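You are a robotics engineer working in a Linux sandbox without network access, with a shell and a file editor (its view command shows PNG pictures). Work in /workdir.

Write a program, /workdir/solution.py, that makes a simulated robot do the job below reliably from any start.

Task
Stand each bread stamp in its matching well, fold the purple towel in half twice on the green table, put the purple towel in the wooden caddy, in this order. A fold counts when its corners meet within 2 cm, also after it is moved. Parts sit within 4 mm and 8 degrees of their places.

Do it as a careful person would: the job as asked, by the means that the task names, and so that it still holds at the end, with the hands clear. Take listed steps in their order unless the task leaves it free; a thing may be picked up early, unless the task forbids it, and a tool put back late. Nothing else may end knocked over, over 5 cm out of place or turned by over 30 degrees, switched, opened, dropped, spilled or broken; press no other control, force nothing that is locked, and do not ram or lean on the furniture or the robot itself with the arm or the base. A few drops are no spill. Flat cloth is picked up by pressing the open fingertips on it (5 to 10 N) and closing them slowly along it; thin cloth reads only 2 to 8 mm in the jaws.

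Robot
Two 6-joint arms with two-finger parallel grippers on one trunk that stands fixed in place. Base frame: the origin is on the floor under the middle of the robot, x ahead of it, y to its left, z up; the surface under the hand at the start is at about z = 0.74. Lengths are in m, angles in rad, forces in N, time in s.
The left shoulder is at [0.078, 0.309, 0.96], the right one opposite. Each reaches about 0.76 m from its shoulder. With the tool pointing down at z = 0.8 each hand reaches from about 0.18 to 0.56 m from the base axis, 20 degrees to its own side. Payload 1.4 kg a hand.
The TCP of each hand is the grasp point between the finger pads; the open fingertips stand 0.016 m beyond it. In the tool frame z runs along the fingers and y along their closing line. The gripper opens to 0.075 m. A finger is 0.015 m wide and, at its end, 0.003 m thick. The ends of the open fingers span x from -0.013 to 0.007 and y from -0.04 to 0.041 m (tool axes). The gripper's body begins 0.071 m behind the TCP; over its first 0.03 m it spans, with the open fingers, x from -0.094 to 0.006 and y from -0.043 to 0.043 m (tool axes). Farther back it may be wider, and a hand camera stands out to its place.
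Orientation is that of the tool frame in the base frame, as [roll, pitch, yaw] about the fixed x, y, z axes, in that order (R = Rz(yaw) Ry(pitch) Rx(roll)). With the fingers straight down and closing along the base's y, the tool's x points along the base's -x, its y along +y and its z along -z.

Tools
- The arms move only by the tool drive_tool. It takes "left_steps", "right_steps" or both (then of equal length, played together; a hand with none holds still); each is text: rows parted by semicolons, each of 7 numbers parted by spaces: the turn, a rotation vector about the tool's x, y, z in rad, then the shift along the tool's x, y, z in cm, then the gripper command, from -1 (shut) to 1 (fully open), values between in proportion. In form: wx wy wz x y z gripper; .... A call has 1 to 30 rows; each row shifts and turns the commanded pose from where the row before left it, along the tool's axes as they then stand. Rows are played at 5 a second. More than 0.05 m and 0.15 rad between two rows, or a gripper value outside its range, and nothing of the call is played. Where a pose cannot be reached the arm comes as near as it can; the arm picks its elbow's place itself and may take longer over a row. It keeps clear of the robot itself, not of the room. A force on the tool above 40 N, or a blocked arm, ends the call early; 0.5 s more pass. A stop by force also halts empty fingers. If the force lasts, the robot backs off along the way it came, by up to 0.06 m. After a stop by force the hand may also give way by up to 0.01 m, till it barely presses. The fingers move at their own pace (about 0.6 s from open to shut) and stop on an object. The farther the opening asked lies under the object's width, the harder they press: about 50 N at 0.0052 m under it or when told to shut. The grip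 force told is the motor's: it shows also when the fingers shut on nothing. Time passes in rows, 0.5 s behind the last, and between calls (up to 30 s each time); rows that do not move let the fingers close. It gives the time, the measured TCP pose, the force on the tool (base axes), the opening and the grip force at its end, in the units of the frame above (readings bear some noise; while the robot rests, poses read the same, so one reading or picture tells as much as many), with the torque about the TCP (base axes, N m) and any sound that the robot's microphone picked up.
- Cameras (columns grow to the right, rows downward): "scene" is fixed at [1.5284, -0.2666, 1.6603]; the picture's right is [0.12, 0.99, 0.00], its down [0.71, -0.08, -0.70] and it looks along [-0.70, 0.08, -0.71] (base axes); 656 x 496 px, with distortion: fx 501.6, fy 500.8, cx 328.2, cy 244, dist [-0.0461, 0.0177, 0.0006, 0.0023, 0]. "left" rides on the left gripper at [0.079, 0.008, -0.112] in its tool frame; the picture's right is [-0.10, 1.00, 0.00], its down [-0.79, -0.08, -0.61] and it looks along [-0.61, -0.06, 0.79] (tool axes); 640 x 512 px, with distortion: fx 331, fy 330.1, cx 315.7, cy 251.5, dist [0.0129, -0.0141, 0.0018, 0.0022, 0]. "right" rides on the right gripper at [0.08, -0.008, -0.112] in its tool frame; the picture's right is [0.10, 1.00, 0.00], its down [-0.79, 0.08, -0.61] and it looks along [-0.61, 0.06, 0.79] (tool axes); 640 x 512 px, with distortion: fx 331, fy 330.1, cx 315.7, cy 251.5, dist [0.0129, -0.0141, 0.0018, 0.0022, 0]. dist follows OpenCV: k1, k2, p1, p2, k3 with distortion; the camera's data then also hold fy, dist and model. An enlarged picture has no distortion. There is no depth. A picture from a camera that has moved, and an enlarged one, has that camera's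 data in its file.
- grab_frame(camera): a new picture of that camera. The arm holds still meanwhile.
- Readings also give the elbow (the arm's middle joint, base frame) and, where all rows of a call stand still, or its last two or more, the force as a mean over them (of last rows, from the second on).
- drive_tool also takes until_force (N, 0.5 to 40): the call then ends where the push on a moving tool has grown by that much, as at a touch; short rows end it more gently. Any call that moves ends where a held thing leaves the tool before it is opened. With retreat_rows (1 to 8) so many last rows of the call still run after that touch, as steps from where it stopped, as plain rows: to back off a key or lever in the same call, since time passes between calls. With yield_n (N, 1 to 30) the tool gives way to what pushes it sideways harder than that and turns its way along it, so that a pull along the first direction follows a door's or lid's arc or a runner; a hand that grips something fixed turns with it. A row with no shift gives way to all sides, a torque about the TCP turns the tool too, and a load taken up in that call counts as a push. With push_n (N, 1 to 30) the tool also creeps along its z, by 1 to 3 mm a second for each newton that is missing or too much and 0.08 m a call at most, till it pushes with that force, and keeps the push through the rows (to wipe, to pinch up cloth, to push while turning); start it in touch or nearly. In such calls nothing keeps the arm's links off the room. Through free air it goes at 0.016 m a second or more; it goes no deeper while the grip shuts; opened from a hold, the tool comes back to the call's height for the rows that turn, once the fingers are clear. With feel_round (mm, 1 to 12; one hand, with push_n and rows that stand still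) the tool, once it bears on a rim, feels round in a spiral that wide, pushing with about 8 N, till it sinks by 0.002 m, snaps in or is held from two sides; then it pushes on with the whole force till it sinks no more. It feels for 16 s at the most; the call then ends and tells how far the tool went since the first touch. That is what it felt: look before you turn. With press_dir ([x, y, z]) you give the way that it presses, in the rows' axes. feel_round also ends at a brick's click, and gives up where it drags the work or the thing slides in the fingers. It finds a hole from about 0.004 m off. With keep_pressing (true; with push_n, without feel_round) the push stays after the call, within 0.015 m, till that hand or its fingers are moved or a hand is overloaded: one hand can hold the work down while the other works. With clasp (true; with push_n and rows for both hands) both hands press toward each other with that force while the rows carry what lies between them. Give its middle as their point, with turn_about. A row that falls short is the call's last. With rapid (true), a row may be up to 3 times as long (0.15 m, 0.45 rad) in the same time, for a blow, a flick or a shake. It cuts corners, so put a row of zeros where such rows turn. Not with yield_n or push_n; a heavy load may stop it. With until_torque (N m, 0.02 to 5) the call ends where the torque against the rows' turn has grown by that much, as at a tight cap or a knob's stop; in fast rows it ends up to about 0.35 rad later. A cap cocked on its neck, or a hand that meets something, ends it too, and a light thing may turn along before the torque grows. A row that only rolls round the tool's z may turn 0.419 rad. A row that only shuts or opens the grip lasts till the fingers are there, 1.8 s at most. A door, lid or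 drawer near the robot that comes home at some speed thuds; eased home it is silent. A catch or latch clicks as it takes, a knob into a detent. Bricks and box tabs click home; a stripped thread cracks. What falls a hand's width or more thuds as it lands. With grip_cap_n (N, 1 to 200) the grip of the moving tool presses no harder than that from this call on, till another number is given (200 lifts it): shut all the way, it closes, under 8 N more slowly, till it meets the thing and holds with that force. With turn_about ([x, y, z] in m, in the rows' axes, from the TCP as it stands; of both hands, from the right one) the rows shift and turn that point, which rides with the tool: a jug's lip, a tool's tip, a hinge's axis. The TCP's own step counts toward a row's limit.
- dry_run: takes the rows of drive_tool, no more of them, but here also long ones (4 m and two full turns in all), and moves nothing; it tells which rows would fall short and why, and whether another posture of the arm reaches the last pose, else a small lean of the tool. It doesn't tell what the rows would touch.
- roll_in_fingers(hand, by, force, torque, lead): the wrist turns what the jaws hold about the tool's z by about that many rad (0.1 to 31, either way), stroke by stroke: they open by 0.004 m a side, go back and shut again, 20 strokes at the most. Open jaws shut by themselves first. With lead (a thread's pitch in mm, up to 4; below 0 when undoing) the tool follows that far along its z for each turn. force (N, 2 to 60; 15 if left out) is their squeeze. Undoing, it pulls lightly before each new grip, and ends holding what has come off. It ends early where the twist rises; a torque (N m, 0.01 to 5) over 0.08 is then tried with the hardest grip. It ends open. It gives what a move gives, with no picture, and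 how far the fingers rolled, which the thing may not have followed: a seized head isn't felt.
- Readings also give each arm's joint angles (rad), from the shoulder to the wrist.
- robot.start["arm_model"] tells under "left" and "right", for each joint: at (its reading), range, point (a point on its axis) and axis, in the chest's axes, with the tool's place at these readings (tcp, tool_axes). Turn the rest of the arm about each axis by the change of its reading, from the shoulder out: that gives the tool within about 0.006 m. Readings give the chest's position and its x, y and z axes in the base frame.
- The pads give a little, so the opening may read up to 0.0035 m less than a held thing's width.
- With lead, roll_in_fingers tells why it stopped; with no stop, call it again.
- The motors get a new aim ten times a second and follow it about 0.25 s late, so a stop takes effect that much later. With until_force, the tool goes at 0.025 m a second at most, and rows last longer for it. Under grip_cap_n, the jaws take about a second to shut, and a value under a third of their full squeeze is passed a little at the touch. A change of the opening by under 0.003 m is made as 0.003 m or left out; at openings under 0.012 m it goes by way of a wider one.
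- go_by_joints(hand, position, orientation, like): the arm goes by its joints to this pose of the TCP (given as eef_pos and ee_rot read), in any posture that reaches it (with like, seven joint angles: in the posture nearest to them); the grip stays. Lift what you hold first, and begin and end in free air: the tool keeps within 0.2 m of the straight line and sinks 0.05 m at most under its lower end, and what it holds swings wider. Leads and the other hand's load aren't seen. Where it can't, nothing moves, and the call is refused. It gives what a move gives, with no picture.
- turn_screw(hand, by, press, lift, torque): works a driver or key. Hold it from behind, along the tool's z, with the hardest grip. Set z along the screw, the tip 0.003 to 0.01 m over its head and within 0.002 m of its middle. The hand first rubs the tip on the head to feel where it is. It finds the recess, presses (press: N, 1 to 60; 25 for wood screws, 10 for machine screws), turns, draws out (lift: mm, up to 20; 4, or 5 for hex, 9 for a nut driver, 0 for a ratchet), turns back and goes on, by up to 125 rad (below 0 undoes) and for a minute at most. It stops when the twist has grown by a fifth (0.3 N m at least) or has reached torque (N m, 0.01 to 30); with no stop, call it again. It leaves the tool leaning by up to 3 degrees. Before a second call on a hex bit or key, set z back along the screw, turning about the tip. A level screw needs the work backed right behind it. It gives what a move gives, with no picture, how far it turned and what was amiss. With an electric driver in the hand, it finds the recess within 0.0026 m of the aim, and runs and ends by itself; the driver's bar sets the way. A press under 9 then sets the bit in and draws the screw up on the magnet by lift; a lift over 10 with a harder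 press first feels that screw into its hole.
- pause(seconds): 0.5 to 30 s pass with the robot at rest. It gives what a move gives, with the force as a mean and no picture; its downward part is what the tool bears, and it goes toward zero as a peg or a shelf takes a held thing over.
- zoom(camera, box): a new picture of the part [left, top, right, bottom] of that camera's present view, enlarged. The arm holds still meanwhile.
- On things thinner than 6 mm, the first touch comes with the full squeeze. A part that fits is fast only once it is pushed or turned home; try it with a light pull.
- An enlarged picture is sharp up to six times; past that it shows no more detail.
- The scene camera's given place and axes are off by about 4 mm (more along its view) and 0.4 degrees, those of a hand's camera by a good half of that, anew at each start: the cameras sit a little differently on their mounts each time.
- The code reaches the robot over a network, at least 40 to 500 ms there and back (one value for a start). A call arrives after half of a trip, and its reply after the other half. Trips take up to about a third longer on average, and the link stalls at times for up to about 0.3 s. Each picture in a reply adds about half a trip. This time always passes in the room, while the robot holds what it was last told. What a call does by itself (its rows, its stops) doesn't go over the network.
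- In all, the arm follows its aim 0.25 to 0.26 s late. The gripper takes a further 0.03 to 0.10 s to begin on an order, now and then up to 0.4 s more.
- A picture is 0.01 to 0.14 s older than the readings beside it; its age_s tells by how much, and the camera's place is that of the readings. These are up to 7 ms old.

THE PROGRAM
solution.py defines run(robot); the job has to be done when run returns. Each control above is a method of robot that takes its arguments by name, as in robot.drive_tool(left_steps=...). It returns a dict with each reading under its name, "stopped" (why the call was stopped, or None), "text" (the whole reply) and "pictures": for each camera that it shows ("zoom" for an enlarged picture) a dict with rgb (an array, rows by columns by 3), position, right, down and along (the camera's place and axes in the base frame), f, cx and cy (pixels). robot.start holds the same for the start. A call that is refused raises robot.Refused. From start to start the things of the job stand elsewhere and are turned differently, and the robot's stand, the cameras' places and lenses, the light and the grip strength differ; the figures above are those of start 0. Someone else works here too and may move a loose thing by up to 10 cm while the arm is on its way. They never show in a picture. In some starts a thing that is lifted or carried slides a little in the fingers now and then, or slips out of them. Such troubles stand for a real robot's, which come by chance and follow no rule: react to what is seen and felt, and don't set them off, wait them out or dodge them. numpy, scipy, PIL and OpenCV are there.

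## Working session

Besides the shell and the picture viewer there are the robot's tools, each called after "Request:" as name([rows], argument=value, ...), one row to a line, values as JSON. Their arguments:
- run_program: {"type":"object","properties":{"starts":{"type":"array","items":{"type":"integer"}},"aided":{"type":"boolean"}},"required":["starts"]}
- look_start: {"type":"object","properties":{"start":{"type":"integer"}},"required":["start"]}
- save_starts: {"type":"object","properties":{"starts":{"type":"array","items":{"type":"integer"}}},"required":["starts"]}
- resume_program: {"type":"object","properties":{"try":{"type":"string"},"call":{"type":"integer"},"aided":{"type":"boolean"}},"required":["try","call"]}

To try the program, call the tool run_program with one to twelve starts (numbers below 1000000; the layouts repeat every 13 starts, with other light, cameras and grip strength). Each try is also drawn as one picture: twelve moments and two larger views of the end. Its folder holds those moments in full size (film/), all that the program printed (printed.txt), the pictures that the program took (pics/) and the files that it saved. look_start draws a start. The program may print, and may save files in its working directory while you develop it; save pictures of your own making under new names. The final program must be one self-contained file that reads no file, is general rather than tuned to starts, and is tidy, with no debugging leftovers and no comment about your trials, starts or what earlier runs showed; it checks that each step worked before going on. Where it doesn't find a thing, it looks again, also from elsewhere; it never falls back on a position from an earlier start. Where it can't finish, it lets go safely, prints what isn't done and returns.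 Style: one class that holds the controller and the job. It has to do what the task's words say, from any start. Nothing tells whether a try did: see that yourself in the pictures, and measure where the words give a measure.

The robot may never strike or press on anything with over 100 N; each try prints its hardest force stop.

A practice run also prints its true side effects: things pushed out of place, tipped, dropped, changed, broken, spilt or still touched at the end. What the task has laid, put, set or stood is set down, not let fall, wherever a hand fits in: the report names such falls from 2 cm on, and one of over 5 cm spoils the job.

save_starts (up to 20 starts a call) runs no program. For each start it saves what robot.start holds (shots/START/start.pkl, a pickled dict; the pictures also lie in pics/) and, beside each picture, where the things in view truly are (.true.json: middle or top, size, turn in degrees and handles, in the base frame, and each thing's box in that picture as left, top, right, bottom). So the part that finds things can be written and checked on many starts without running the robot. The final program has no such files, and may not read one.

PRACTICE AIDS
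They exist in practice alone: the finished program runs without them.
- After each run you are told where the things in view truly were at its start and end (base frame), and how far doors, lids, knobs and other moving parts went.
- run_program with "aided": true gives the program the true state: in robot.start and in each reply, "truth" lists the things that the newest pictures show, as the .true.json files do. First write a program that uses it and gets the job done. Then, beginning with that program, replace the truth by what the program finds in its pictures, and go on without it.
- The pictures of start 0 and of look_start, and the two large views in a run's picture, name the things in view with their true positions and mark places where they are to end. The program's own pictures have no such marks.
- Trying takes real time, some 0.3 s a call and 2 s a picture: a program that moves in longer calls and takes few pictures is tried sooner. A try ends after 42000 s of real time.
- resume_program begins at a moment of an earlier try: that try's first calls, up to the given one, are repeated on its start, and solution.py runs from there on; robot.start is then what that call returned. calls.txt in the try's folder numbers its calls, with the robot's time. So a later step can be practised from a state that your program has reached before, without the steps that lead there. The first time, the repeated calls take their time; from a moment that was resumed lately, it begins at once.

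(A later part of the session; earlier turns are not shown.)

```bash
cd /workdir; cat src/a_head.py | sed -n 331,570p; cat src/a_stamps.py src/a_clear.py
```

```text
        count = max(1, int(np.linalg.norm(end - start) / gap))
        points.append(start + (np.arange(count)[:, None] + 0.5) / count * (end - start))
        tangents.append(np.tile(unit(end - start), (count, 1)))
    return np.vstack(points), np.vstack(tangents)


def expected_edges(view, body, others, shading=False):
    """The outline points that should show as a change of colour, or also those with a change of shade only."""
    points, tangents = outline(view, body)
    pixels = project(view, placed(body, points))
    normals = unit((project(view, placed(body, points + 1e-4 * tangents)) - pixels) @ [[0, 1], [-1, 0]] + 1e-12)
    distance = (placed(body, points) - view.t) @ view.R[:, 2]
    keep = (pixels > 4).all(1) & (pixels < np.array(view.image.shape[1::-1]) - 5).all(1) & (distance > 0.02)
    points, pixels, normals, distance = points[keep], pixels[keep], normals[keep], distance[keep]
    probes = np.vstack([pixels + step * normals for step in (-2, -0.15, 0.15, 2)])
    depth, colour, owner = (found.reshape(4, -1) for found in cast(view, probes, [body, *others]))
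    unhidden = depth[1:3].min(0) > distance - 0.002 - 0.004 * (depth[1:3].max(0) > distance + 0.004)
    keep = (colour[1] != colour[2]) & (colour[0] == colour[1]) & (colour[2] == colour[3]) & (colour.min(0) >= 0)
    keep &= unhidden & (owner[1:3] == 0).any(0) & (shading | ~np.isin(colour, (WOOD, SHADED_WOOD)).all(0))
    return Record(view=view, points=points[keep], pixels=pixels[keep], normals=normals[keep],
                  before=colour[1][keep], after=colour[2][keep])


def match_edges(edges, reach):
    """Where, within reach pixels along its normal, each expected edge is seen, and how surely."""
    view, steps = edges.view, np.arange(-reach - 3, reach + 3.01, 0.5)
    line = (edges.pixels[:, None] + steps[:, None] * edges.normals[:, None]).astype(np.float32)
    before, after = chance_at(view, edges.before[:, None], line), chance_at(view, edges.after[:, None], line)
    fit = np.sqrt(np.maximum(before[:, :-12], before[:, 2:-10]) * np.maximum(after[:, 12:], after[:, 10:-2]))
    shade = np.sqrt(cv2.remap(view.image, line, None, cv2.INTER_LINEAR, borderMode=cv2.BORDER_REPLICATE) + 4)
    change = shade[:, 7:-5] - shade[:, 5:-7]
    change = np.linalg.norm(change - 0.6 * change.mean(2, keepdims=True), axis=2)
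    steps, rows, around = steps[6:-6], np.arange(len(line)), np.array([[-1], [0], [1]])
    best = (fit * np.sqrt(change) * (1 - 0.3 * (steps / reach) ** 2)).argmax(1).clip(1, len(steps) - 2)
    for _ in range(2):
        best = (best + change[rows, best + around].argmax(0) - 1).clip(1, len(steps) - 2)
    low, peak, high = change[rows, best + around]
    offset = steps[best] + 0.5 * np.clip(0.5 * (low - high) / np.minimum(low - 2 * peak + high, -1e-6), -0.5, 0.5)
    edges.found = edges.pixels + offset[:, None] * edges.normals
    edges.weight = np.clip((fit[rows, best] - 0.15) / 0.4, 0, 1)
    return edges


def best_shift(view, body, reach, others=()):
    """The shift of the whole outline that suits the colours best, and its score from 0 to 1."""
    edges = expected_edges(view, body, others)
    if not len(edges.points):
        return np.zeros(2), 0.0
    some = slice(None, None, len(edges.points) // 200 + 1)
    steps = np.arange(-reach, reach + 1, 2)
    shifts = np.array(list(product(steps, steps)))[:, None]
    pixels, across = edges.pixels[some] + shifts, 3 * edges.normals[some]
    score = np.sqrt(chance_at(view, edges.before[some], pixels - across) * chance_at(view, edges.after[some], pixels + across)).mean(1)
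    return shifts[score.argmax(), 0], score.max()


def align(views, body, put, start, spread, reaches, others=()):
    """Fits the values with which put() places a body or a camera so that the body's edges lie as seen."""
    values = start = np.array(start, float)
    for reach in reaches:
        put(values)
        edges = [expected_edges(view, body, others, reach < 4) for view in views]
        edges = [match_edges(one, reach) for one in edges if len(one.points) > 3]
        if not edges:
            return Record(values=values, count=0, share=0.0, certainty=np.zeros((len(start), len(start))))
        weight, scale = np.concatenate([one.weight for one in edges]), max(0.5, reach / 4)

        def misses(trial):
            put(trial)
            return np.concatenate([((project(e.view, placed(body, e.points)) - e.found) * e.normals).sum(1) for e in edges])

        def residuals(trial):
            miss = misses(trial)
            return np.r_[weight * np.sign(miss) * scale * np.sqrt(np.log1p((miss / scale) ** 2)), (trial - start) / spread]

        solution = least_squares(residuals, values, x_scale=0.01, max_nfev=15)
        values = solution.x
    good = (weight > 0.5) & (abs(misses(values)) < 1.2)
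    return Record(values=values, count=good.sum(), share=good.mean(), certainty=solution.jac.T @ solution.jac)


def align_camera(view, body, reach, spread=(0.1, 0.02), others=()):
    """Moves a view's camera to where it sees the body as the picture does."""
    axes, origin = view.R, view.t

    def put(values):
        view.R, view.t = axes @ turn(values[:3]), origin + values[3:]

    shift = best_shift(view, body, reach, others)[0] / view.K[0, 0]
    return align([view], body, put, [shift[1], -shift[0], 0, 0, 0, 0], np.repeat(spread, 3), (14, 8, 4, 3, 2), others)


def align_flat(views, body, reaches=(14, 8, 4, 3, 2), others=()):
    """Slides and turns a body on the table to where the views show it."""
    axes, origin = body.R, body.t

    def put(values):
        body.R, body.t = turn(values[2] * Z) @ axes, origin + [values[0], values[1], 0]

    return align(views, body, put, np.zeros(3), np.array([0.05, 0.05, 0.3]), reaches, others)


def find_rectangle(view, colours, half, height, others=()):
    """Turn and place of the rectangle of these colours and half size that is best ringed by the table."""
    grid = np.stack(np.meshgrid(np.arange(0.1, 1.1, 0.01), np.arange(-0.8, 0.9, 0.01), [height], indexing="ij"), -1)[:, :, 0]
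    pixels = project(view, grid)
    hidden = cast(view, pixels.reshape(-1, 2), others)[2].reshape(grid.shape[:2]) >= 0
    inside = sum(chance_at(view, one, pixels) for one in colours).clip(0, 1) * ~hidden
    outside = np.maximum(chance_at(view, TABLE, pixels), hidden)
    cells = np.stack(np.meshgrid(*[np.arange(-26, 27) * 0.01] * 2, indexing="ij"), -1)
    best = []
    for angle in np.radians(np.arange(-90, 90, 4)):
        beyond = (abs(cells @ turn(angle * Z)[:2, :2]) - half).max(-1)
        masks = np.float32([beyond < 0, (beyond > 0.01) & (beyond < 0.03)])
        score = sum(cv2.filter2D(seen, -1, mask / mask.sum(), borderType=cv2.BORDER_CONSTANT) for seen, mask in zip((inside, outside), masks))
        best.append((score.max(), angle, score.argmax()))
    _, angle, index = max(best)
    return turn(angle * Z), np.append(grid.reshape(-1, 3)[index, :2], TABLE_Z)


def fingertip_pixels(views):
    """Where a hand's pictures show the ends of its dark open fingers, or None."""
    light, seen = np.sqrt(np.max([view.image.max(2) for view in views], 0)), []
    for column, row in project(Record(K=views[0].K, R=views[0].mount[0], t=views[0].mount[1]), FINGER_ENDS).astype(int) - 20:
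        patch = light[row:row + 40, column:column + 40]
        dark, bright = np.percentile(patch, [10, 55])
        finger = np.clip(2 * (bright - patch) / (bright - dark + 1e-6) - 0.5, 0, 1)
        finger *= cv2.dilate(np.uint8(largest_patch(finger > 0.5)), np.ones((3, 3)))
        area = finger.sum(1).cumsum()
        if area[0] > 0 or area[-1] < 100 or bright - dark < 2:
            return None
        seen.append([column + np.interp(40, area, (finger @ np.arange(40)).cumsum()) / 40, row + np.interp(40, area, np.arange(40))])
    return np.array(seen)


def largest_patch(mask):
    count, labels, stats, _ = cv2.connectedComponentsWithStats(mask.astype(np.uint8))
    return labels == 1 + stats[1:, cv2.CC_STAT_AREA].argmax() if count > 1 else mask


def table_grid(middle, half, cell, height=0.002):
    """Points in rows along y and columns along x around a point of the table."""
    xs, ys = (at + cell * np.arange(-round(reach / cell), round(reach / cell) + 1) for at, reach in zip(middle, half))
    return np.stack(np.meshgrid(xs, ys, [TABLE_Z + height], indexing="ij"), -1)[:, :, 0]


def from_above(view, grid):
    """The chances of the towel's ground, of its stripes and of the table at the points of a grid."""
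    pixels = project(view, grid).astype(np.float32)
    layers = view.chance[PURPLE], view.chance[WHITE] + view.chance[BOARD], view.chance[TABLE]
    return np.stack([cv2.remap(layer.astype(np.float32), pixels, None, cv2.INTER_LINEAR) for layer in layers], -1)


def commonest(lengths):
    """The mean of the largest group of lengths that agree within millimetres."""
    alike = abs(lengths[:, None] - lengths) < 0.005
    return lengths[alike[alike.sum(1).argmax()]].mean()


def near_right_corner(view, point):
    """The corner of the table that is nearest to the robot and on its right."""
    grid = table_grid(point, (0.4, 0.9), 0.002, 0)
    seen = from_above(view, grid)
    top = cv2.morphologyEx(np.uint8(seen[..., 0] + seen[..., 2] > 0.5), cv2.MORPH_CLOSE, np.ones((9, 1)))
    top = largest_patch(cv2.morphologyEx(top, cv2.MORPH_OPEN, np.ones((1, 41)), borderValue=0))  # the legs of other furniture may be green too
    bare = top & (cv2.dilate(seen[..., 0], np.ones((7, 7))) < 0.5)  # the towel may hang over either edge
    near, right = top.argmax(0), top.argmax(1)
    near, right = near[bare[near, range(len(near))]], right[bare[range(len(right)), right]]
    if not len(near) or not len(right):
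        raise Trouble("the table's edges are not seen")
    return flat([commonest(grid[near, 0, 0]), commonest(grid[0, right, 1])])


def edge_beside(view, point, inward):
    """Moves a point that is nearly on the table's edge onto it, if a hand's camera above the table shows enough of the edge."""
    along, depth = np.arange(-0.25, 0.25, 0.002), np.arange(-0.035, 0.035, 0.0005)
    seen = from_above(view, flat(point) + along[:, None, None] * np.cross(inward, Z) + depth[:, None] * inward)
    top = seen[..., 2] > 0.5
    clear = top[:, -10:].all(1) & ~top[:, :10].any(1) & (seen[..., 0] < 0.5).all(1)
    return flat(point) + inward * (theilslopes(depth[-top[clear].sum(1)], along[clear])[1] if clear.sum() > 40 else 0)


def towel_points(view, middle, height=0.002, half=(0.35, 0.4), rim=True):
    """The points of a 1 mm grid around a place at which the view shows the towel, with its light rim or only as far as it is purple."""
    grid = table_grid(middle, half, 0.001, height)
    seen, disc = from_above(view, grid), cv2.getStructuringElement(cv2.MORPH_ELLIPSE, (29, 29))
    purple = cv2.morphologyEx(np.uint8(seen[..., 0] > 0.5), cv2.MORPH_OPEN, np.ones((3, 3))) * (grid[..., 0] > 0.2)
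    near = cv2.dilate(purple, disc)
    cloth = near * (seen[..., 0] + seen[..., 1] > 0.5) if rim else cv2.erode(near, disc)
    cloth = cv2.morphologyEx(cv2.morphologyEx(cloth, cv2.MORPH_CLOSE, np.ones((5, 5))), cv2.MORPH_OPEN, np.ones((3, 3)))
    return grid[largest_patch(cloth > 0)]


def wholly_seen(view, points):
    """Whether a patch of points stays clear of the picture's borders."""
    pixels = project(view, points)
    return (pixels > 4).all() and (pixels < np.array(view.image.shape[1::-1]) - 5).all()


def corner_of(points, way):
    """The corner of a patch of points that lies farthest along a diagonal way."""
    if not len(points):
        raise Trouble("a corner is not seen where it should be")
    reach = points @ unit(way)
    return flat(points[reach > reach.max() - 0.003].mean(0) + 0.003 * unit(way))


def border_of(points, through, way, half=0.015):
    """Where a patch of points ends along a way, going by a band around the line through a point."""
    along, beside = (points - through) @ way, (points - through) @ np.cross(Z, way)
    lanes = [along[abs(beside - at) < 0.001] for at in np.arange(-half, half, 0.002)]
    ends = [lane.max() for lane in lanes if len(lane)]
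    if len(ends) < len(lanes) / 2:
        raise Trouble("an edge is not seen where it should be")
    return flat(through + np.median(ends) * way)


def rectangle_of(points, way):
    """The rectangle around a patch of points, along its main axes; its length is taken along the one that is nearest to a way."""
    main = heading(np.linalg.eigh(np.cov(points[:, :2].T))[1][:, 1])
    along = max((level(main + side * np.pi / 2) for side in range(4)), key=lambda side: side @ way)
    axes = np.array([along, np.cross(along, Z)])
    low, high = np.percentile(points @ axes.T, [1, 99], axis=0)
    length, breadth = (high - low) / 0.98
    return Record(middle=flat((low + high) / 2 @ axes), along=along, across=axes[1], length=length, breadth=breadth)


def stripes_beside(view, point, across):
    """How far across from a point the towel's stripes run; in light or shade they are brighter and paler than its ground."""
    steps, band = np.arange(-0.13, 0.13, 0.0005), np.arange(-0.01, 0.01, 0.001)
    pixels = project(view, flat(point) + 0.001 * Z + band[:, None, None] * np.cross(Z, across) + steps[:, None] * across)
    tones = np.log(cv2.remap(view.image, np.float32(pixels), None, cv2.INTER_LINEAR) + 6) @ np.array([[0, 1, 0], [-0.5, 1, -0.5]]).T
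    light = (cv2.morphologyEx(tones, cv2.MORPH_TOPHAT, np.ones((1, 41))) > [0.3, 0.15]).all(-1).mean(0) > 0.4
    runs = np.split(steps, np.flatnonzero(np.diff(light)) + 1)[int(not light[0])::2]
    return np.array([run.mean() for run in runs if len(run) > 6])


# ---------------------------------------------------------------- finding the stamps

def axes_along(way):
    """The least turn that takes z to this direction."""
    normal = np.cross(Z, way)
    return turn(normal / (np.linalg.norm(normal) + 1e-12) * np.arccos(np.clip(way[2], -1, 1)))


def lowest_point(kind, ways):
    """How far above its origin a stamp ends downward, for these directions from its head to its handle."""
    radius, along = stamp_profile(kind).T
    return (along * ways[..., 2:] - radius * np.hypot(ways[..., :1], ways[..., 1:2])).min(-1)


def resting_way(kind, angle):
    """The direction from head to handle of a stamp that lies flat."""
    return unit(level(angle) - (HEAD_RADIUS[kind] - 0.0124) / 0.06 * Z)


def stamp_likeness(views, kind, origins, ways):
    """How well the views' colours suit a stamp at each of these origins and directions."""
    r, total = HEAD_RADIUS[kind], 0
    band = np.array([[0.022, r * np.sin(angle), r * np.cos(angle)] for angle in np.linspace(-1, 1, 5)])
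    wood = np.array([[0.031, 0, 0.6 * r], [0.045, 0, 0], [0.06, 0, 0], [0.075, 0.008, 0], [0.075, -0.008, 0], [0.087, 0, 0]])
    beside = np.array([[0.055, 0.017, 0], [0.055, -0.017, 0], [0.08, 0.018, 0], [0.08, -0.018, 0], [0.102, 0, 0],
                       [0.02, r + 0.005, 0], [0.02, -r - 0.005, 0]])
    for view in views:
        side = unit(np.cross(ways, view.t - origins))
        frames = np.stack([ways, side, np.cross(side, ways)], 1)
        banded, wooden, clear = (project(view, origins[:, None] + points @ frames) for points in (band, wood, beside))
        banded = (chance_at(view, kind, banded).mean(1) - 0.5 * chance_at(view, kind, np.hstack([wooden[:, 1:], clear])).mean(1)).clip(0)
        wooden = (chance_at(view, WOOD, wooden) + 0.5 * chance_at(view, YELLOW, wooden) - 0.3 * chance_at(view, BOARD, wooden)).clip(0, 1)
        end_on = (unit(view.t - origins) * ways).sum(1) ** 4
        total += (0.1 + banded) * wooden.mean(1) ** 2 * (1.3 - (1 - end_on) * chance_at(view, WOOD, clear).mean(1))
    return total


def novelty(views, stamp, others):
    """How much better a stamp explains the pixels that it covers than what is known to lie behind it; 0 for no better."""
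    wood, band = [], []
    for view in views:
        rim = project(view, stamp_points(stamp))
        pixels = np.array(list(product(*np.linspace(rim.min(0), rim.max(0), 22).T)))
        _, colour, owner = cast(view, pixels, [stamp, *others])
        shown = (owner == 0) & (pixels > 0).all(1) & (pixels < view.image.shape[1::-1]).all(1)
        pixels, banded = pixels[shown], colour[shown] == stamp.kind
        behind = cast(view, pixels, others)[1]
        wood += list((chance_at(view, WOOD, pixels) - chance_at(view, behind, pixels))[~banded & (behind >= 0)])
        band += list((chance_at(view, stamp.kind, pixels) * (behind != stamp.kind))[banded & (behind >= 0)])
    return max(0, 1.5 * sum(wood) / (len(wood) + 40) + 0.7 * sum(band) / (len(band) + 10))


def stamp_guesses(views, kind, others, allowed):
    """Likely poses of a stamp: its band is put on streaks of its colour, and its handle every way that it can rest."""
    ways = [Z] + [resting_way(kind, angle) for angle in np.arange(0, 6.2, 0.2)]
    ways = np.array(ways + [turn(tilt * level(angle)) @ Z for tilt in (0.35, 1.0, 1.3, 1.9) for angle in np.arange(0, 6.2, 0.4 / np.sin(tilt))])
    origins, guesses = [], []
    for view in views:
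        streak = (cv2.blur(view.chance[kind], (3, 3)) - 1.5 * cv2.blur(view.chance[kind], (25, 25)))[::2, ::2]
        pixels = 2.0 * np.argwhere(streak > 0.12)[np.argsort(-streak[streak > 0.12]), ::-1]
        pixels = pixels[allowed(on_level(view, pixels, TABLE_Z + 0.025))]
        _, colours, owners = zip(*(cast(view, pixels + step, others) for step in ([0, 0], [2, 0], [-2, 0], [0, 2], [0, -2])))
        pixels = pixels[(np.array(colours) != kind).all(0) & ~np.isin(owners[0], [i for i, body in enumerate(others) if not len(body.boxes)])][:300]
        sight = unit(rays(view, pixels))[:, None]
        front = 0.022 * ways + HEAD_RADIUS[kind] * unit(np.cross(ways, np.cross(ways, sight)))
        for floor in TABLE_Z + np.array([0, 0.01]):
            depth = (floor - lowest_point(kind, ways) + front[..., 2] - view.t[2]) / sight[..., 2]
            origins.append((view.t + depth[..., None] * sight - front).reshape(-1, 3))
    origins = np.vstack(origins)
    ways = np.tile(ways, (len(origins) // len(ways), 1))
    scores = stamp_likeness(views, kind, origins, ways) * allowed(origins + 0.01 * ways) * allowed(origins + 0.07 * ways) * np.where(ways[:, 2] == 1, 1.2, 1)
    least = max(0.015, 0.25 * scores.max(initial=0))
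    while len(guesses) < 40 and scores.max(initial=0) > least:
        origin, way = origins[scores.argmax()], ways[scores.argmax()]
        stamp = stamp_body(kind, axes_along(way), origin)
        guesses.append((scores.max() ** 0.5 * novelty(views, stamp, others) ** 2, stamp))
        scores *= (np.linalg.norm(origins - origin, axis=1) > 0.012) | (ways @ way < 0.95)
    return [stamp for score, stamp in sorted(guesses, key=lambda guess: -guess[0])[:5] if score]


def align_stamp(views, stamp, others, reaches, shift=0.004, spin=0.1):
    """Moves a stamp to where the views show it, as far as is likely for these spreads of its shift and its turn."""
    axes, middle = stamp.R, placed(stamp, 0.05 * Z)

    def put(values):
        stamp.R = turn(values[3:]) @ axes
        stamp.t = middle + values[:3] - 0.05 * stamp.R[:, 2]

    return align(views, stamp, put, np.zeros(6), np.r_[shift * np.ones(3), spin * np.ones(3)], reaches, others)


def let_rest(views, stamp, others):
    """Makes a stamp that nearly stands or lies flat do so exactly, on what is under it."""
    middle, way = placed(stamp, 0.05 * Z), stamp.R[:, 2]
    floor = TABLE_Z + max([body.boxes[0, 5] for body in others if len(body.boxes) and covers(body, stamp.t + 0.02 * way)], default=0)
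    for wanted in (Z, resting_way(stamp.kind, heading(way))):
        if wanted @ way > 0.993 and abs(stamp.t[2] + lowest_point(stamp.kind, way) - floor) < 0.007:
            stamp.R, stamp.t = axes_along(wanted), flat(middle - 0.05 * wanted) + (floor - TABLE_Z - lowest_point(stamp.kind, wanted)) * Z
            align_stamp(views, stamp, others, (5, 2), [0.005, 0.005, 1e-6], [1e-5, 1e-5, 0.1])


def score_stamp(views, stamp, others, reaches):
    """Fits a stamp to the views; returns how well its outline and its colours then suit them."""
    share = align_stamp(views, stamp, others, reaches).share
    return share ** 2 * stamp_likeness(views, stamp.kind, stamp.t[None], stamp.R[None, :, 2])[0] ** 0.5 * novelty(views, stamp, others)


def find_stamp(views, kind, others, allowed):
    """The stamp of this kind that suits the views best, with its score."""
    guesses = stamp_guesses(views, kind, others, allowed)
    for stamp in guesses:
        stamp.score = score_stamp(views, stamp, others, (6, 4, 2))
    return max(guesses, key=lambda stamp: stamp.score, default=Record(score=0))


# ---------------------------------------------------------------- keeping clear

def hand_points(opening):
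    """Points on the fingers, the gripper's body and the camera, in the tool's frame."""
    points = []
    for z, back, thickness in FINGER_SECTIONS:
        for x, y in product(np.linspace(back, 0.008, int((0.008 - back) / 0.013) + 2), opening / 2 + np.array([0, thickness])):
            points += [(x, y, z), (x, -y, z)]
    points += product(np.linspace(-0.094, 0.006, 8), np.linspace(-0.043, 0.043, 6), [-0.071])
    points += product((-0.094, 0.006), np.linspace(-0.043, 0.043, 6), [-0.087])
    points += product(np.linspace(-0.015, 0.07, 8), (-0.008, 0.008), [-0.117])
    points += [(x, y, z) for x, z in ((0.073, -0.12), (0.092, -0.107), (0.103, -0.124)) for y in (-0.02, -0.007, 0.007, 0.02)]
    return np.array(points)


def stamp_points(stamp):
    """Points on a stamp's surface."""
    rings = [[radius * level(angle) + along * Z for angle in np.arange(12) * np.pi / 6] for radius, along in stamp_profile(stamp.kind)]
    return placed(stamp, np.vstack([rings[i] for i in (1, 3, 6, 8, 10)]))


def gaps(points, bodies):
    """Roughly how far points stay from the table and from these bodies, up to 2 cm."""
    gap = np.minimum(points[..., 2] - TABLE_Z, 0.02)
    for body in bodies:
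        near = points[..., 2] < body.t[2] + (0.05 if len(body.boxes) else 0.115)
        local = (points[near] - body.t) @ body.R
        if len(body.boxes):
            found = np.maximum(body.boxes[:, :3] - local[:, None], local[:, None] - body.boxes[:, 3:6]).max(2).min(1)
        else:
            radius, along = stamp_profile(body.kind)[1:-1].T
            found = np.maximum(np.hypot(*local.T[:2]) - np.interp(local[:, 2], along, radius), abs(local[:, 2] - 0.046) - 0.046)
        gap[near] = np.minimum(gap[near], found)
    return gap


def hand_gaps(positions, axes, opening, bodies):
    """How far the hand stays from everything at each pose; its fingertips may come down to what a thing lies on."""
    points = hand_points(opening)
    return gaps(positions[:, None] + points @ axes.transpose(0, 2, 1) + 0.01 * (points[:, 2:] > -0.015) * Z, bodies).min(1)


def backing(axes):
    """The way along which the open fingers leave a stamp, and come to it."""
    return unit(Z - axes[..., 2])
```

```bash
cd /workdir; cat src/b_job.py src/c_a_stamps.py
```

```text
# ---------------------------------------------------------------- the controller and the job

class Job:
    def __init__(self, robot):
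        self.robot, self.reading = robot, robot.start
        self.error = {hand: np.zeros(15) for hand in SIDE}
        self.aim = {hand: self.read_pose(hand) for hand in SIDE}
        self.goal = {hand: Step(*self.aim[hand], FULL_OPENING, 0.0) for hand in SIDE}
        self.trim = {hand: np.zeros(6) for hand in SIDE}
        self.scene_fix = np.eye(3), np.zeros(3)
        self.overview = self.caddy = self.board = self.table_corner = self.held = self.packet = None
        self.stamps = {}
        self.failed_grasps = {kind: [] for kind in range(len(WELLS))}

    # ---- moving

    def read_pose(self, hand):
        return np.array(self.reading[hand + "_eef_pos"]), Rotation.from_euler("xyz", self.reading[hand + "_ee_rot"]).as_matrix()

    def width(self, hand):
        return self.reading[hand + "_width"]

    def true_pose(self, hand, q):
        """Where the tool truly is when the joints read these angles."""
        position, axes = pose_of(hand, q + self.error[hand][JOINTS])
        return position + self.error[hand][BASE], axes

    def joints(self, hand, position, axes):
        """What the joints read when the tool truly is at this pose."""
        return joints_of(hand, position - self.error[hand][BASE], axes, self.error[hand][JOINTS])[0]

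    def pose(self, hand):
        """Where the tool truly is."""
        return self.true_pose(hand, joints_of(hand, *self.read_pose(hand))[0])

    def room(self, hand, position, axes):
        """The room to the limits of reach at a true pose; below 0 the pose can't be reached."""
        return joints_of(hand, position - self.error[hand][BASE], axes, self.error[hand][JOINTS])[1]

    def drive(self, plans, pace=0.045, **options):
        """Leads one hand or both through lists of steps; returns why the robot stopped, or None."""
        rows = {hand: [self.goal[hand]] for hand in plans}
        for stage in zip(*plans.values()):
            count = 1
            for hand, wish in zip(plans, stage):
                start = rows[hand][-1]
                end = start._replace(**{name: value for name, value in wish._asdict().items() if value is not None})
                rows[hand].append(end)
                count = max(count, wish.rows or 1, np.linalg.norm(end.position - start.position) / pace + abs(end.push - start.push) / 4,
                            np.linalg.norm(turn_between(start.axes, end.axes)) / 0.135 + abs(end.push - start.push) / 7)
            for row in rows.values():
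                row[-1:] = [between(*row[-2:], part) for part in np.linspace(0, 1, int(np.ceil(count)) + 1)[1:]]
        for hand, row in rows.items():
            if min(self.room(hand, step.position, step.axes) for step in row[1:]) < -0.02:
                raise Trouble(f"the {hand} hand can't reach that far")
        for first in range(1, len(row), 30):
            steps = {hand + "_steps": ";".join(self.row_to(hand, step) for step in row[first:first + 30]) for hand, row in rows.items()}
            self.reading = self.robot.drive_tool(**steps, **options)
            stop = self.reading["stopped"] or ("out of reach" if "out of reach" in self.reading["text"] else None)
            if stop:
                for hand in plans:
                    self.take_over(hand)
                lost = re.search(r"row (\d+).*left the tool", stop)
                index = min(first + int(lost[1]), len(row) - 1) if lost else None
                if lost and all(row[index].opening for row in rows.values()):  # cloth has only brushed the open fingers
                    return self.drive({hand: row[index:] for hand, row in rows.items()}, pace, **options)
                return stop
        return None

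    def lead(self, plans, pace=0.045):
        """Drives through steps that nothing should stop."""
        stop = self.drive(plans, pace)
        if stop:
            raise Trouble(f"a hand was stopped: {stop}")

    def row_to(self, hand, step):
        """The row that leads on to a step. To push down, the soft joints are aimed as far past it as they will yield."""
        q = self.joints(hand, step.position, step.axes) + self.trim[hand]
        if step.push:
            heights = np.array([fingertips(*self.true_pose(hand, q + 1e-4 * one))[2] for one in np.eye(7, 6)])
            q = q - step.push * (heights[:6] - heights[6]) / 1e-4 / JOINT_STIFFNESS
        (position, axes), (old_position, old_axes) = pose_of(hand, q), self.aim[hand]
        spin, shift = turn_between(old_axes, axes), position - old_position
        part = 1 / max(1, np.linalg.norm(spin) / 0.149, np.linalg.norm(shift) / 0.049)
        self.aim[hand], self.goal[hand] = (old_position + part * shift, old_axes @ turn(part * spin)), step
        row = *(part * spin), *(100 * part * shift @ old_axes), 2 * step.opening / FULL_OPENING - 1
        return " ".join(f"{value:.5f}" for value in row)

    def take_over(self, hand):
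        """Goes on from where the tool is, as the robot does after a stop."""
        self.aim[hand], self.trim[hand] = self.read_pose(hand), np.zeros(6)
        self.goal[hand] = Step(*self.pose(hand), self.goal[hand].opening, 0.0)

    def sweep(self, hand, start, end, count=None):
        """Steps that lead from one step to another by even turns of the joints."""
        first, last = self.joints(hand, *start[:2]), self.joints(hand, *end[:2])
        count = count or int(abs(last - first).max() / 0.25) + 1
        return [Step(*self.true_pose(hand, q), end.opening, end.push) for q in np.linspace(first, last, count + 1)[1:]]

    def swing(self, targets):
        """Sweeps of equal length that lead each hand to its target."""
        count = max(len(self.sweep(hand, self.goal[hand], target)) for hand, target in targets.items())
        return {hand: self.sweep(hand, self.goal[hand], target, count) for hand, target in targets.items()}

    def rest_pose(self, hand):
        position = np.array([0.24, 0.42 * SIDE[hand], 1.06])
        return position, tool_axes(heading(position - shoulder(hand)), 0.3)

    def park(self, *hands):
        self.drive(self.swing({hand: Step(*self.rest_pose(hand), FULL_OPENING) for hand in hands}))

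    # ---- looking

    def scene_view(self, point=None, width=None):
        """A picture from the scene camera: all of it, or enlarged to a level disc of this width around a point."""
        if point is None:
            picture = self.robot.grab_frame(camera="scene")["pictures"]["scene"]
        else:
            size = np.array(self.overview.image.shape[1::-1])
            rim = project(self.overview, point + width / 2 * np.array([level(angle) for angle in np.arange(16) * np.pi / 8]))
            half = min(1, (np.ptp(rim, axis=0) / size).max()) * size / 2
            middle = np.clip((rim.min(0) + rim.max(0)) / 2, half, size - half)
            picture = self.robot.zoom(camera="scene", box=[int(value) for value in (*(middle - half), *(middle + half))])["pictures"]["zoom"]
        view = make_view(picture)
        view.R, view.t = self.scene_fix[0] @ view.R, view.t + self.scene_fix[1]
        if point is None:
            self.overview = view
        return view

    def hand_view(self, hand):
        view = make_view(self.robot.grab_frame(camera=hand)["pictures"][hand])
        position, axes = self.read_pose(hand)
        view.hand, view.joints = hand, joints_of(hand, position, axes)[0]
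        view.mount = axes.T @ view.R, (view.t - position) @ axes
        view.R, view.t = self.hand_camera(view)
        return view

    def mounted(self, view):
        """The true axes and place, in the tool's frame, of the camera that took a hand's picture."""
        (axes, origin), error = view.mount, self.error[view.hand]
        return axes @ turn(error[CAMERA_TURN]), origin + axes @ error[CAMERA_SHIFT]

    def hand_camera(self, view):
        (position, axes), (mount_axes, mount_origin) = self.true_pose(view.hand, view.joints), self.mounted(view)
        return axes @ mount_axes, position + axes @ mount_origin

    def look_at(self, hand, point, distance, tilt=0.0, roll=0.0, swerve=0.0):
        """A hand's picture that has the point in the part that the fingers leave free."""
        for swerve, tilt, distance in product(swerve * np.linspace(1, 0, 6), np.arange(tilt, 1.2, 0.1), distance + np.arange(3) * 0.05):
            axes = tool_axes(heading(point - shoulder(hand)) + swerve, tilt, roll)
            position = point - axes @ (distance * np.array([-0.34, 0, 0.94]) + [0.079, 0, -0.112])
            if position[2] > TABLE_Z + 0.15 and self.room(hand, position, axes) > 0.08:
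                self.drive({hand: self.swing({hand: Step(position, axes, FULL_OPENING)})[hand] + [Step(rows=1)]})
                return self.hand_view(hand)
        raise Trouble(f"the {hand} hand has no view of {point.round(2)}")

    # ---- calibration

    def find_caddy(self):
        """Finds the caddy with the scene camera; returns the enlarged view of it."""
        axes, origin = find_rectangle(self.scene_view(), (WOOD, WHITE), (0.145, 0.14), TABLE_Z + 0.015)
        view, fits = self.scene_view(origin, 0.62), []
        for quarter in range(4):
            caddy = caddy_body(axes @ turn(quarter * np.pi / 2 * Z), origin)
            caddy.t = on_level(view, project(view, origin) + best_shift(view, caddy, 24)[0], TABLE_Z)
            align_flat([view], caddy, (14, 8, 4))
            fits.append((best_shift(view, caddy, 0)[1], caddy))
        score, self.caddy = max(fits, key=lambda fit: fit[0])
        if score < 0.45:
            raise Trouble("the caddy was not found")
        align_flat([view], self.caddy, (3, 2))
        return view

    def calibrate(self):
        """Finds the errors of both arms and of the scene camera, and the caddy's place, from views of the caddy."""
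        self.park(*SIDE)
        scene, sightings, finger_ends = self.find_caddy(), [], []
        self.fit_errors(sightings, finger_ends)
        for hand in (RIGHT, LEFT):
            views = [self.hand_view(hand)]
            for distance, tilt, roll in ((0.36, 0.0, 0.0), (0.3, 0.5, 0.8), (0.32, 0.4, -0.8)):
                views.append(self.look_at(hand, placed(self.caddy, 0.03 * Y), distance, tilt, roll))
                fit = align_camera(views[-1], self.caddy, 50)
                if fit.share > 0.5 and fit.count > 250:
                    spread = np.linalg.inv(fit.certainty) + np.diag(np.repeat([0.002, 0.0006], 3) ** 2)
                    sightings.append((views[-1], np.linalg.cholesky(np.linalg.inv(spread)).T))
                    self.fit_errors(sightings, finger_ends)
            pixels = fingertip_pixels(views)
            finger_ends += [(views[0], pixels)] * (pixels is not None)
            self.park(hand)
        if self.follow_caddy(self.scene_view(self.caddy.t, 0.62)) > 0:
            raise Trouble("the caddy has been moved")
        if min(sum(view.hand == hand for view, _ in sightings) for hand in SIDE) < 2:
            raise Trouble("the hands' cameras don't see the caddy well")
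        axes, origin = scene.R, scene.t
        shift, spin = self.fit_errors(sightings, finger_ends)
        self.caddy.R, self.caddy.t = spin @ self.caddy.R, self.caddy.t + shift
        align_camera(scene, self.caddy, 50, (0.01, 0.012))
        self.scene_fix = scene.R @ axes.T @ self.scene_fix[0], scene.t - origin + self.scene_fix[1]
        self.table_corner = near_right_corner(self.scene_view(), self.caddy.t)

    def fit_errors(self, sightings, finger_ends):
        """Fits the arms' errors to where the hands' cameras saw the caddy and their own fingers.

        Returns the shift and the turn of the caddy that go with them.
        """
        def residuals(values):
            self.error = {LEFT: values[:15], RIGHT: values[15:30]}
            shift, spin = np.array([*values[30:32], 0]), turn(values[32] * Z)
            misses = [values / np.r_[ERROR_SPREAD, ERROR_SPREAD, 0.015, 0.015, 0.006]]
            for hand in SIDE:  # pointing down ahead of its shoulder, a hand is within millimetres of where it reads
                ahead = shoulder(hand) + [0.34, 0, -0.11]
                misses.append((self.true_pose(hand, joints_of(hand, ahead, tool_axes(0, 0))[0])[0] - ahead) / 0.004)
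            for view, weight in sightings:
                axes, origin = self.hand_camera(view)
                misses.append(weight @ np.r_[turn_between(spin @ view.R, axes), origin - spin @ (view.t - self.caddy.t) - self.caddy.t - shift])
            for view, pixels in finger_ends:
                axes, origin = self.mounted(view)
                misses.append((project(Record(K=view.K, R=axes, t=origin), FINGER_ENDS) - pixels).ravel() / 0.5)
            return np.concatenate(misses)

        solution = least_squares(residuals, np.zeros(33), x_scale=0.01, loss="soft_l1", f_scale=2)
        self.fit_log = solution
        residuals(solution.x)
        for hand in SIDE:
            self.goal[hand] = Step(*self.true_pose(hand, joints_of(hand, *self.aim[hand])[0]), *self.goal[hand][2:])
        return np.array([*solution.x[30:32], 0]), turn(solution.x[32] * Z)

    # ---- planning the moves of the stamps

    def bodies(self, without=None):
        return [self.caddy, self.board] + [stamp for kind, stamp in self.stamps.items() if kind != without]

    def well(self, kind):
        return placed(self.caddy, WELLS[kind])

    def in_well(self, stamp):
        miss = stamp.t - self.well(stamp.kind)
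        return np.hypot(*miss[:2]) < 0.008 and abs(miss[2]) < 0.008 and stamp.R[2, 2] > 0.985

    def well_is_free(self, kind):
        way_down = stamp_points(self.in_its_well(kind)) + np.linspace(0, 0.03, 4)[:, None, None] * Z
        return gaps(way_down, self.bodies(kind)[2:]).min() > 0.001

    def pose_costs(self, positions, axes, opening, bodies):
        """How tight, in reach and in space, these poses of the left hand are, along with the ways to and from them."""
        shifts = 0 * Z, 0.03 * Z, 0.03 * backing(axes), HOVER * backing(axes)
        room, gap = np.min([self.room(LEFT, positions + shift, axes) for shift in shifts], 0), np.full(len(axes), 0.02)
        for shift in shifts:
            open_ = (room > 0.03) & (gap > 0.003)
            gap[open_] = np.minimum(gap[open_], hand_gaps((positions + shift)[open_], axes[open_], opening, bodies))
        wrists = positions - axes @ WRIST_TO_TCP
        jut = (wrists[:, 1] - self.table_corner[1] - TABLE_LENGTH) * (wrists[:, 2] < TABLE_Z + 0.185)  # furniture may stand beside the table
        costs = 4 * (0.25 - room).clip(0) + 150 * (0.011 - gap).clip(0) + 30 * jut.clip(0)
        return np.where((room > 0.03) & (gap > 0.003) & (jut < 0.02), costs, np.inf)

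    def grasps(self, stamp):
        """The ways to take a stamp, cheapest first: of each sort, tilt and side the best.

        A firm one suits to stand it up: the jaws lie square to it, and the hand's camera sees it from the side.
        """
        way, stands = stamp.R[:, 2], stamp.R[2, 2] > 0.7
        angles = np.array(list(product(np.radians(np.arange(-35, 65, 3)), np.arange(36) * np.pi / 18)))
        level_axes = np.array([tool_axes(heading(way) + azimuth, tilt) for tilt, azimuth in angles])
        sorts = [(0, 0.066, 0, 0, 0.048, True)]  # cost, place along the stamp and along the fingers, roll about the stamp, opening, firm
        if not stands:
            wide = min(FULL_OPENING, 2 * HEAD_RADIUS[stamp.kind] + 0.02)
            sorts += [(0.3, 0.052, 0, 0, 0.048, True), (0.3, 0.066, 0, 0, 0.07, False), (1, 0.018, 0, 0, wide, False)]
            sorts += [(cost, along, 0.007, roll, wide, False) for cost, along in ((2, 0.018), (4, 0.011)) for roll in (0, 0.4, -0.4)]
        floor, found = stamp.t[2] + lowest_point(stamp.kind, way), []
        for cost, along, depth, roll, opening, firm in sorts:
            axes = (axes_along(way) if stands else turn(roll * way)) @ level_axes
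            positions, skew = placed(stamp, along * Z) - axes @ [-0.003 + 0.7 * depth, 0, depth], abs(np.arcsin(axes[:, :, 1] @ way))
            lowest = floor + 0.002 - 0.016 * axes[:, 2, 2] + abs(axes[:, 2, :2]) @ [0.008, opening / 2]
            positions[:, 2] = np.maximum(positions[:, 2], lowest)
            some = np.flatnonzero((skew < 0.01) & (axes[:, :, 0] @ way < 0.05) if firm else skew < (0.9 if along > 0.03 else 0.4))
            slant = np.arccos(-axes[some, :, 2] @ way) if firm and not stands else angles[some, 0]
            costs = cost + 2 * skew[some] + 0.8 * abs(slant - 0.35) + self.pose_costs(positions[some], axes[some], opening, self.bodies())
            costs += sum(1.0 * ((axes[some] * failed).sum((1, 2)) > 2.9) for failed in self.failed_grasps[stamp.kind])
            groups = angles[some, 0] + 10 * (not stands) * (np.cos(angles[some, 1]) > 0)
            for group in set(groups[costs < np.inf]):
                best = np.where(groups == group, costs, np.inf).argmin()
                found.append(Record(cost=costs[best], step=Step(positions[some[best]], axes[some[best]], opening), firm=firm, along=along))
        return sorted(found, key=lambda grasp: grasp.cost)

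    def placings(self, stamp, step, goals, upright):
        """The cheapest ways to set a stamp, held as by this step, on one of the goals: standing, or else lying."""
        way = stamp.R[:, 2]
        wanted = Z if upright else resting_way(stamp.kind, heading(way))
        spins = np.array([turn(angle * Z) for angle in np.arange(-18, 18) * np.pi / 18] * len(goals))
        turns, goals = spins @ axes_along(wanted) @ axes_along(way).T, np.repeat(goals, 36, 0)
        origins = goals - 0.046 * turns @ way * [1, 1, 0] - lowest_point(stamp.kind, wanted) * Z
        positions, axes = origins + turns @ (step.position - stamp.t), turns @ step.axes
        costs = self.pose_costs(positions, axes, step.opening, self.bodies(stamp.kind))
        costs += 0.15 * abs(self.joints(LEFT, positions, axes) - self.joints(LEFT, *step[:2])).max(1)
        if not upright:  # it should lie well for a firm grasp
            firm_axes = spins @ tool_axes(heading(way), -0.5)
            costs += self.pose_costs(origins + 0.066 * turns @ way, firm_axes, 0.048, self.bodies(stamp.kind)).clip(0, 8)
        return [Record(cost=costs[i], step=Step(positions[i], axes[i], 0.0), goal=goals[i], stamp=stamp_body(stamp.kind, turns[i] @ stamp.R, origins[i]))
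                for i in np.argsort(costs)[:6] if costs[i] < np.inf]

    def free_spots(self, kind):
        """Places on the table, left of the caddy, with room for a stamp and the hand."""
        spots = table_grid(self.table_corner + [0.23, TABLE_LENGTH - 0.235, 0], (0.15, 0.15), 0.03, 0).reshape(-1, 3)
        rings = spots[:, None] + np.array([reach * level(angle) + height * Z for reach in (0, 0.025, 0.05) for angle in range(6) for height in (0.008, 0.02)])
        spots = spots[gaps(rings, self.bodies(kind)).min(1) > 0.006]
        return spots[np.argsort(abs(np.linalg.norm(spots - flat(shoulder(LEFT)), axis=1) - 0.42))[:12]]

    def standing_move(self, stamp, goals):
        """The cheapest move that stands a stamp on one of the goals, or None."""
        best = None
        for grasp in self.grasps(stamp):
            if grasp.firm and (best is None or grasp.cost < best.cost):
                for placing in self.placings(stamp, grasp.step, goals, True)[:1]:
                    if best is None or grasp.cost + placing.cost < best.cost:
                        best = Record(cost=grasp.cost + placing.cost, stamp=stamp, grasp=grasp, goals=placing.goal[None], upright=True)
        return best

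    def fetching_move(self, stamp, spots):
        """The move that lays a stamp where it can best be stood up, or None."""
        choices = [(grasp.cost + placing.cost, grasp) for grasp in self.grasps(stamp)[:8]
                   for placing in self.placings(stamp, grasp.step, spots, False)[:1]]
        cost, grasp = min(choices, key=lambda choice: choice[0], default=(None, None))
        return grasp and Record(cost=cost, stamp=stamp, grasp=grasp, goals=spots, upright=False)

    def move_for(self, stamp, stage):
        """A stamp's move into its well (stage 0), to stand on the table (1) or to lie within easy reach (2)."""
        goals = self.free_spots(stamp.kind) if stage else [self.well(stamp.kind)] * int(self.well_is_free(stamp.kind))
        move = len(goals) and (self.fetching_move if stage == 2 else self.standing_move)(stamp, goals)
        if move:
            move.cost += 2 * stage - 0.15 * stamp.kind
        return move

    def next_move(self, stamps):
        """The best move among these stamps. What has fallen on the caddy comes first, then the far wells, which nearer stamps would hide."""
        for some in ([stamp for stamp in stamps if covers(self.caddy, stamp_points(stamp)).any()], stamps):
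            moves = []
            for stage in range(3):
                if min([move.cost for move in moves], default=np.inf) > 2 * stage:
                    moves += filter(None, [self.move_for(stamp, stage) for stamp in some if stage < 2 or stamp.R[2, 2] <= 0.7])
            if moves:
                return min(moves, key=lambda move: move.cost)
        raise Trouble("there is no way to take the " + " or the ".join(STAMP_NAMES[stamp.kind] for stamp in stamps) + " stamp")
```

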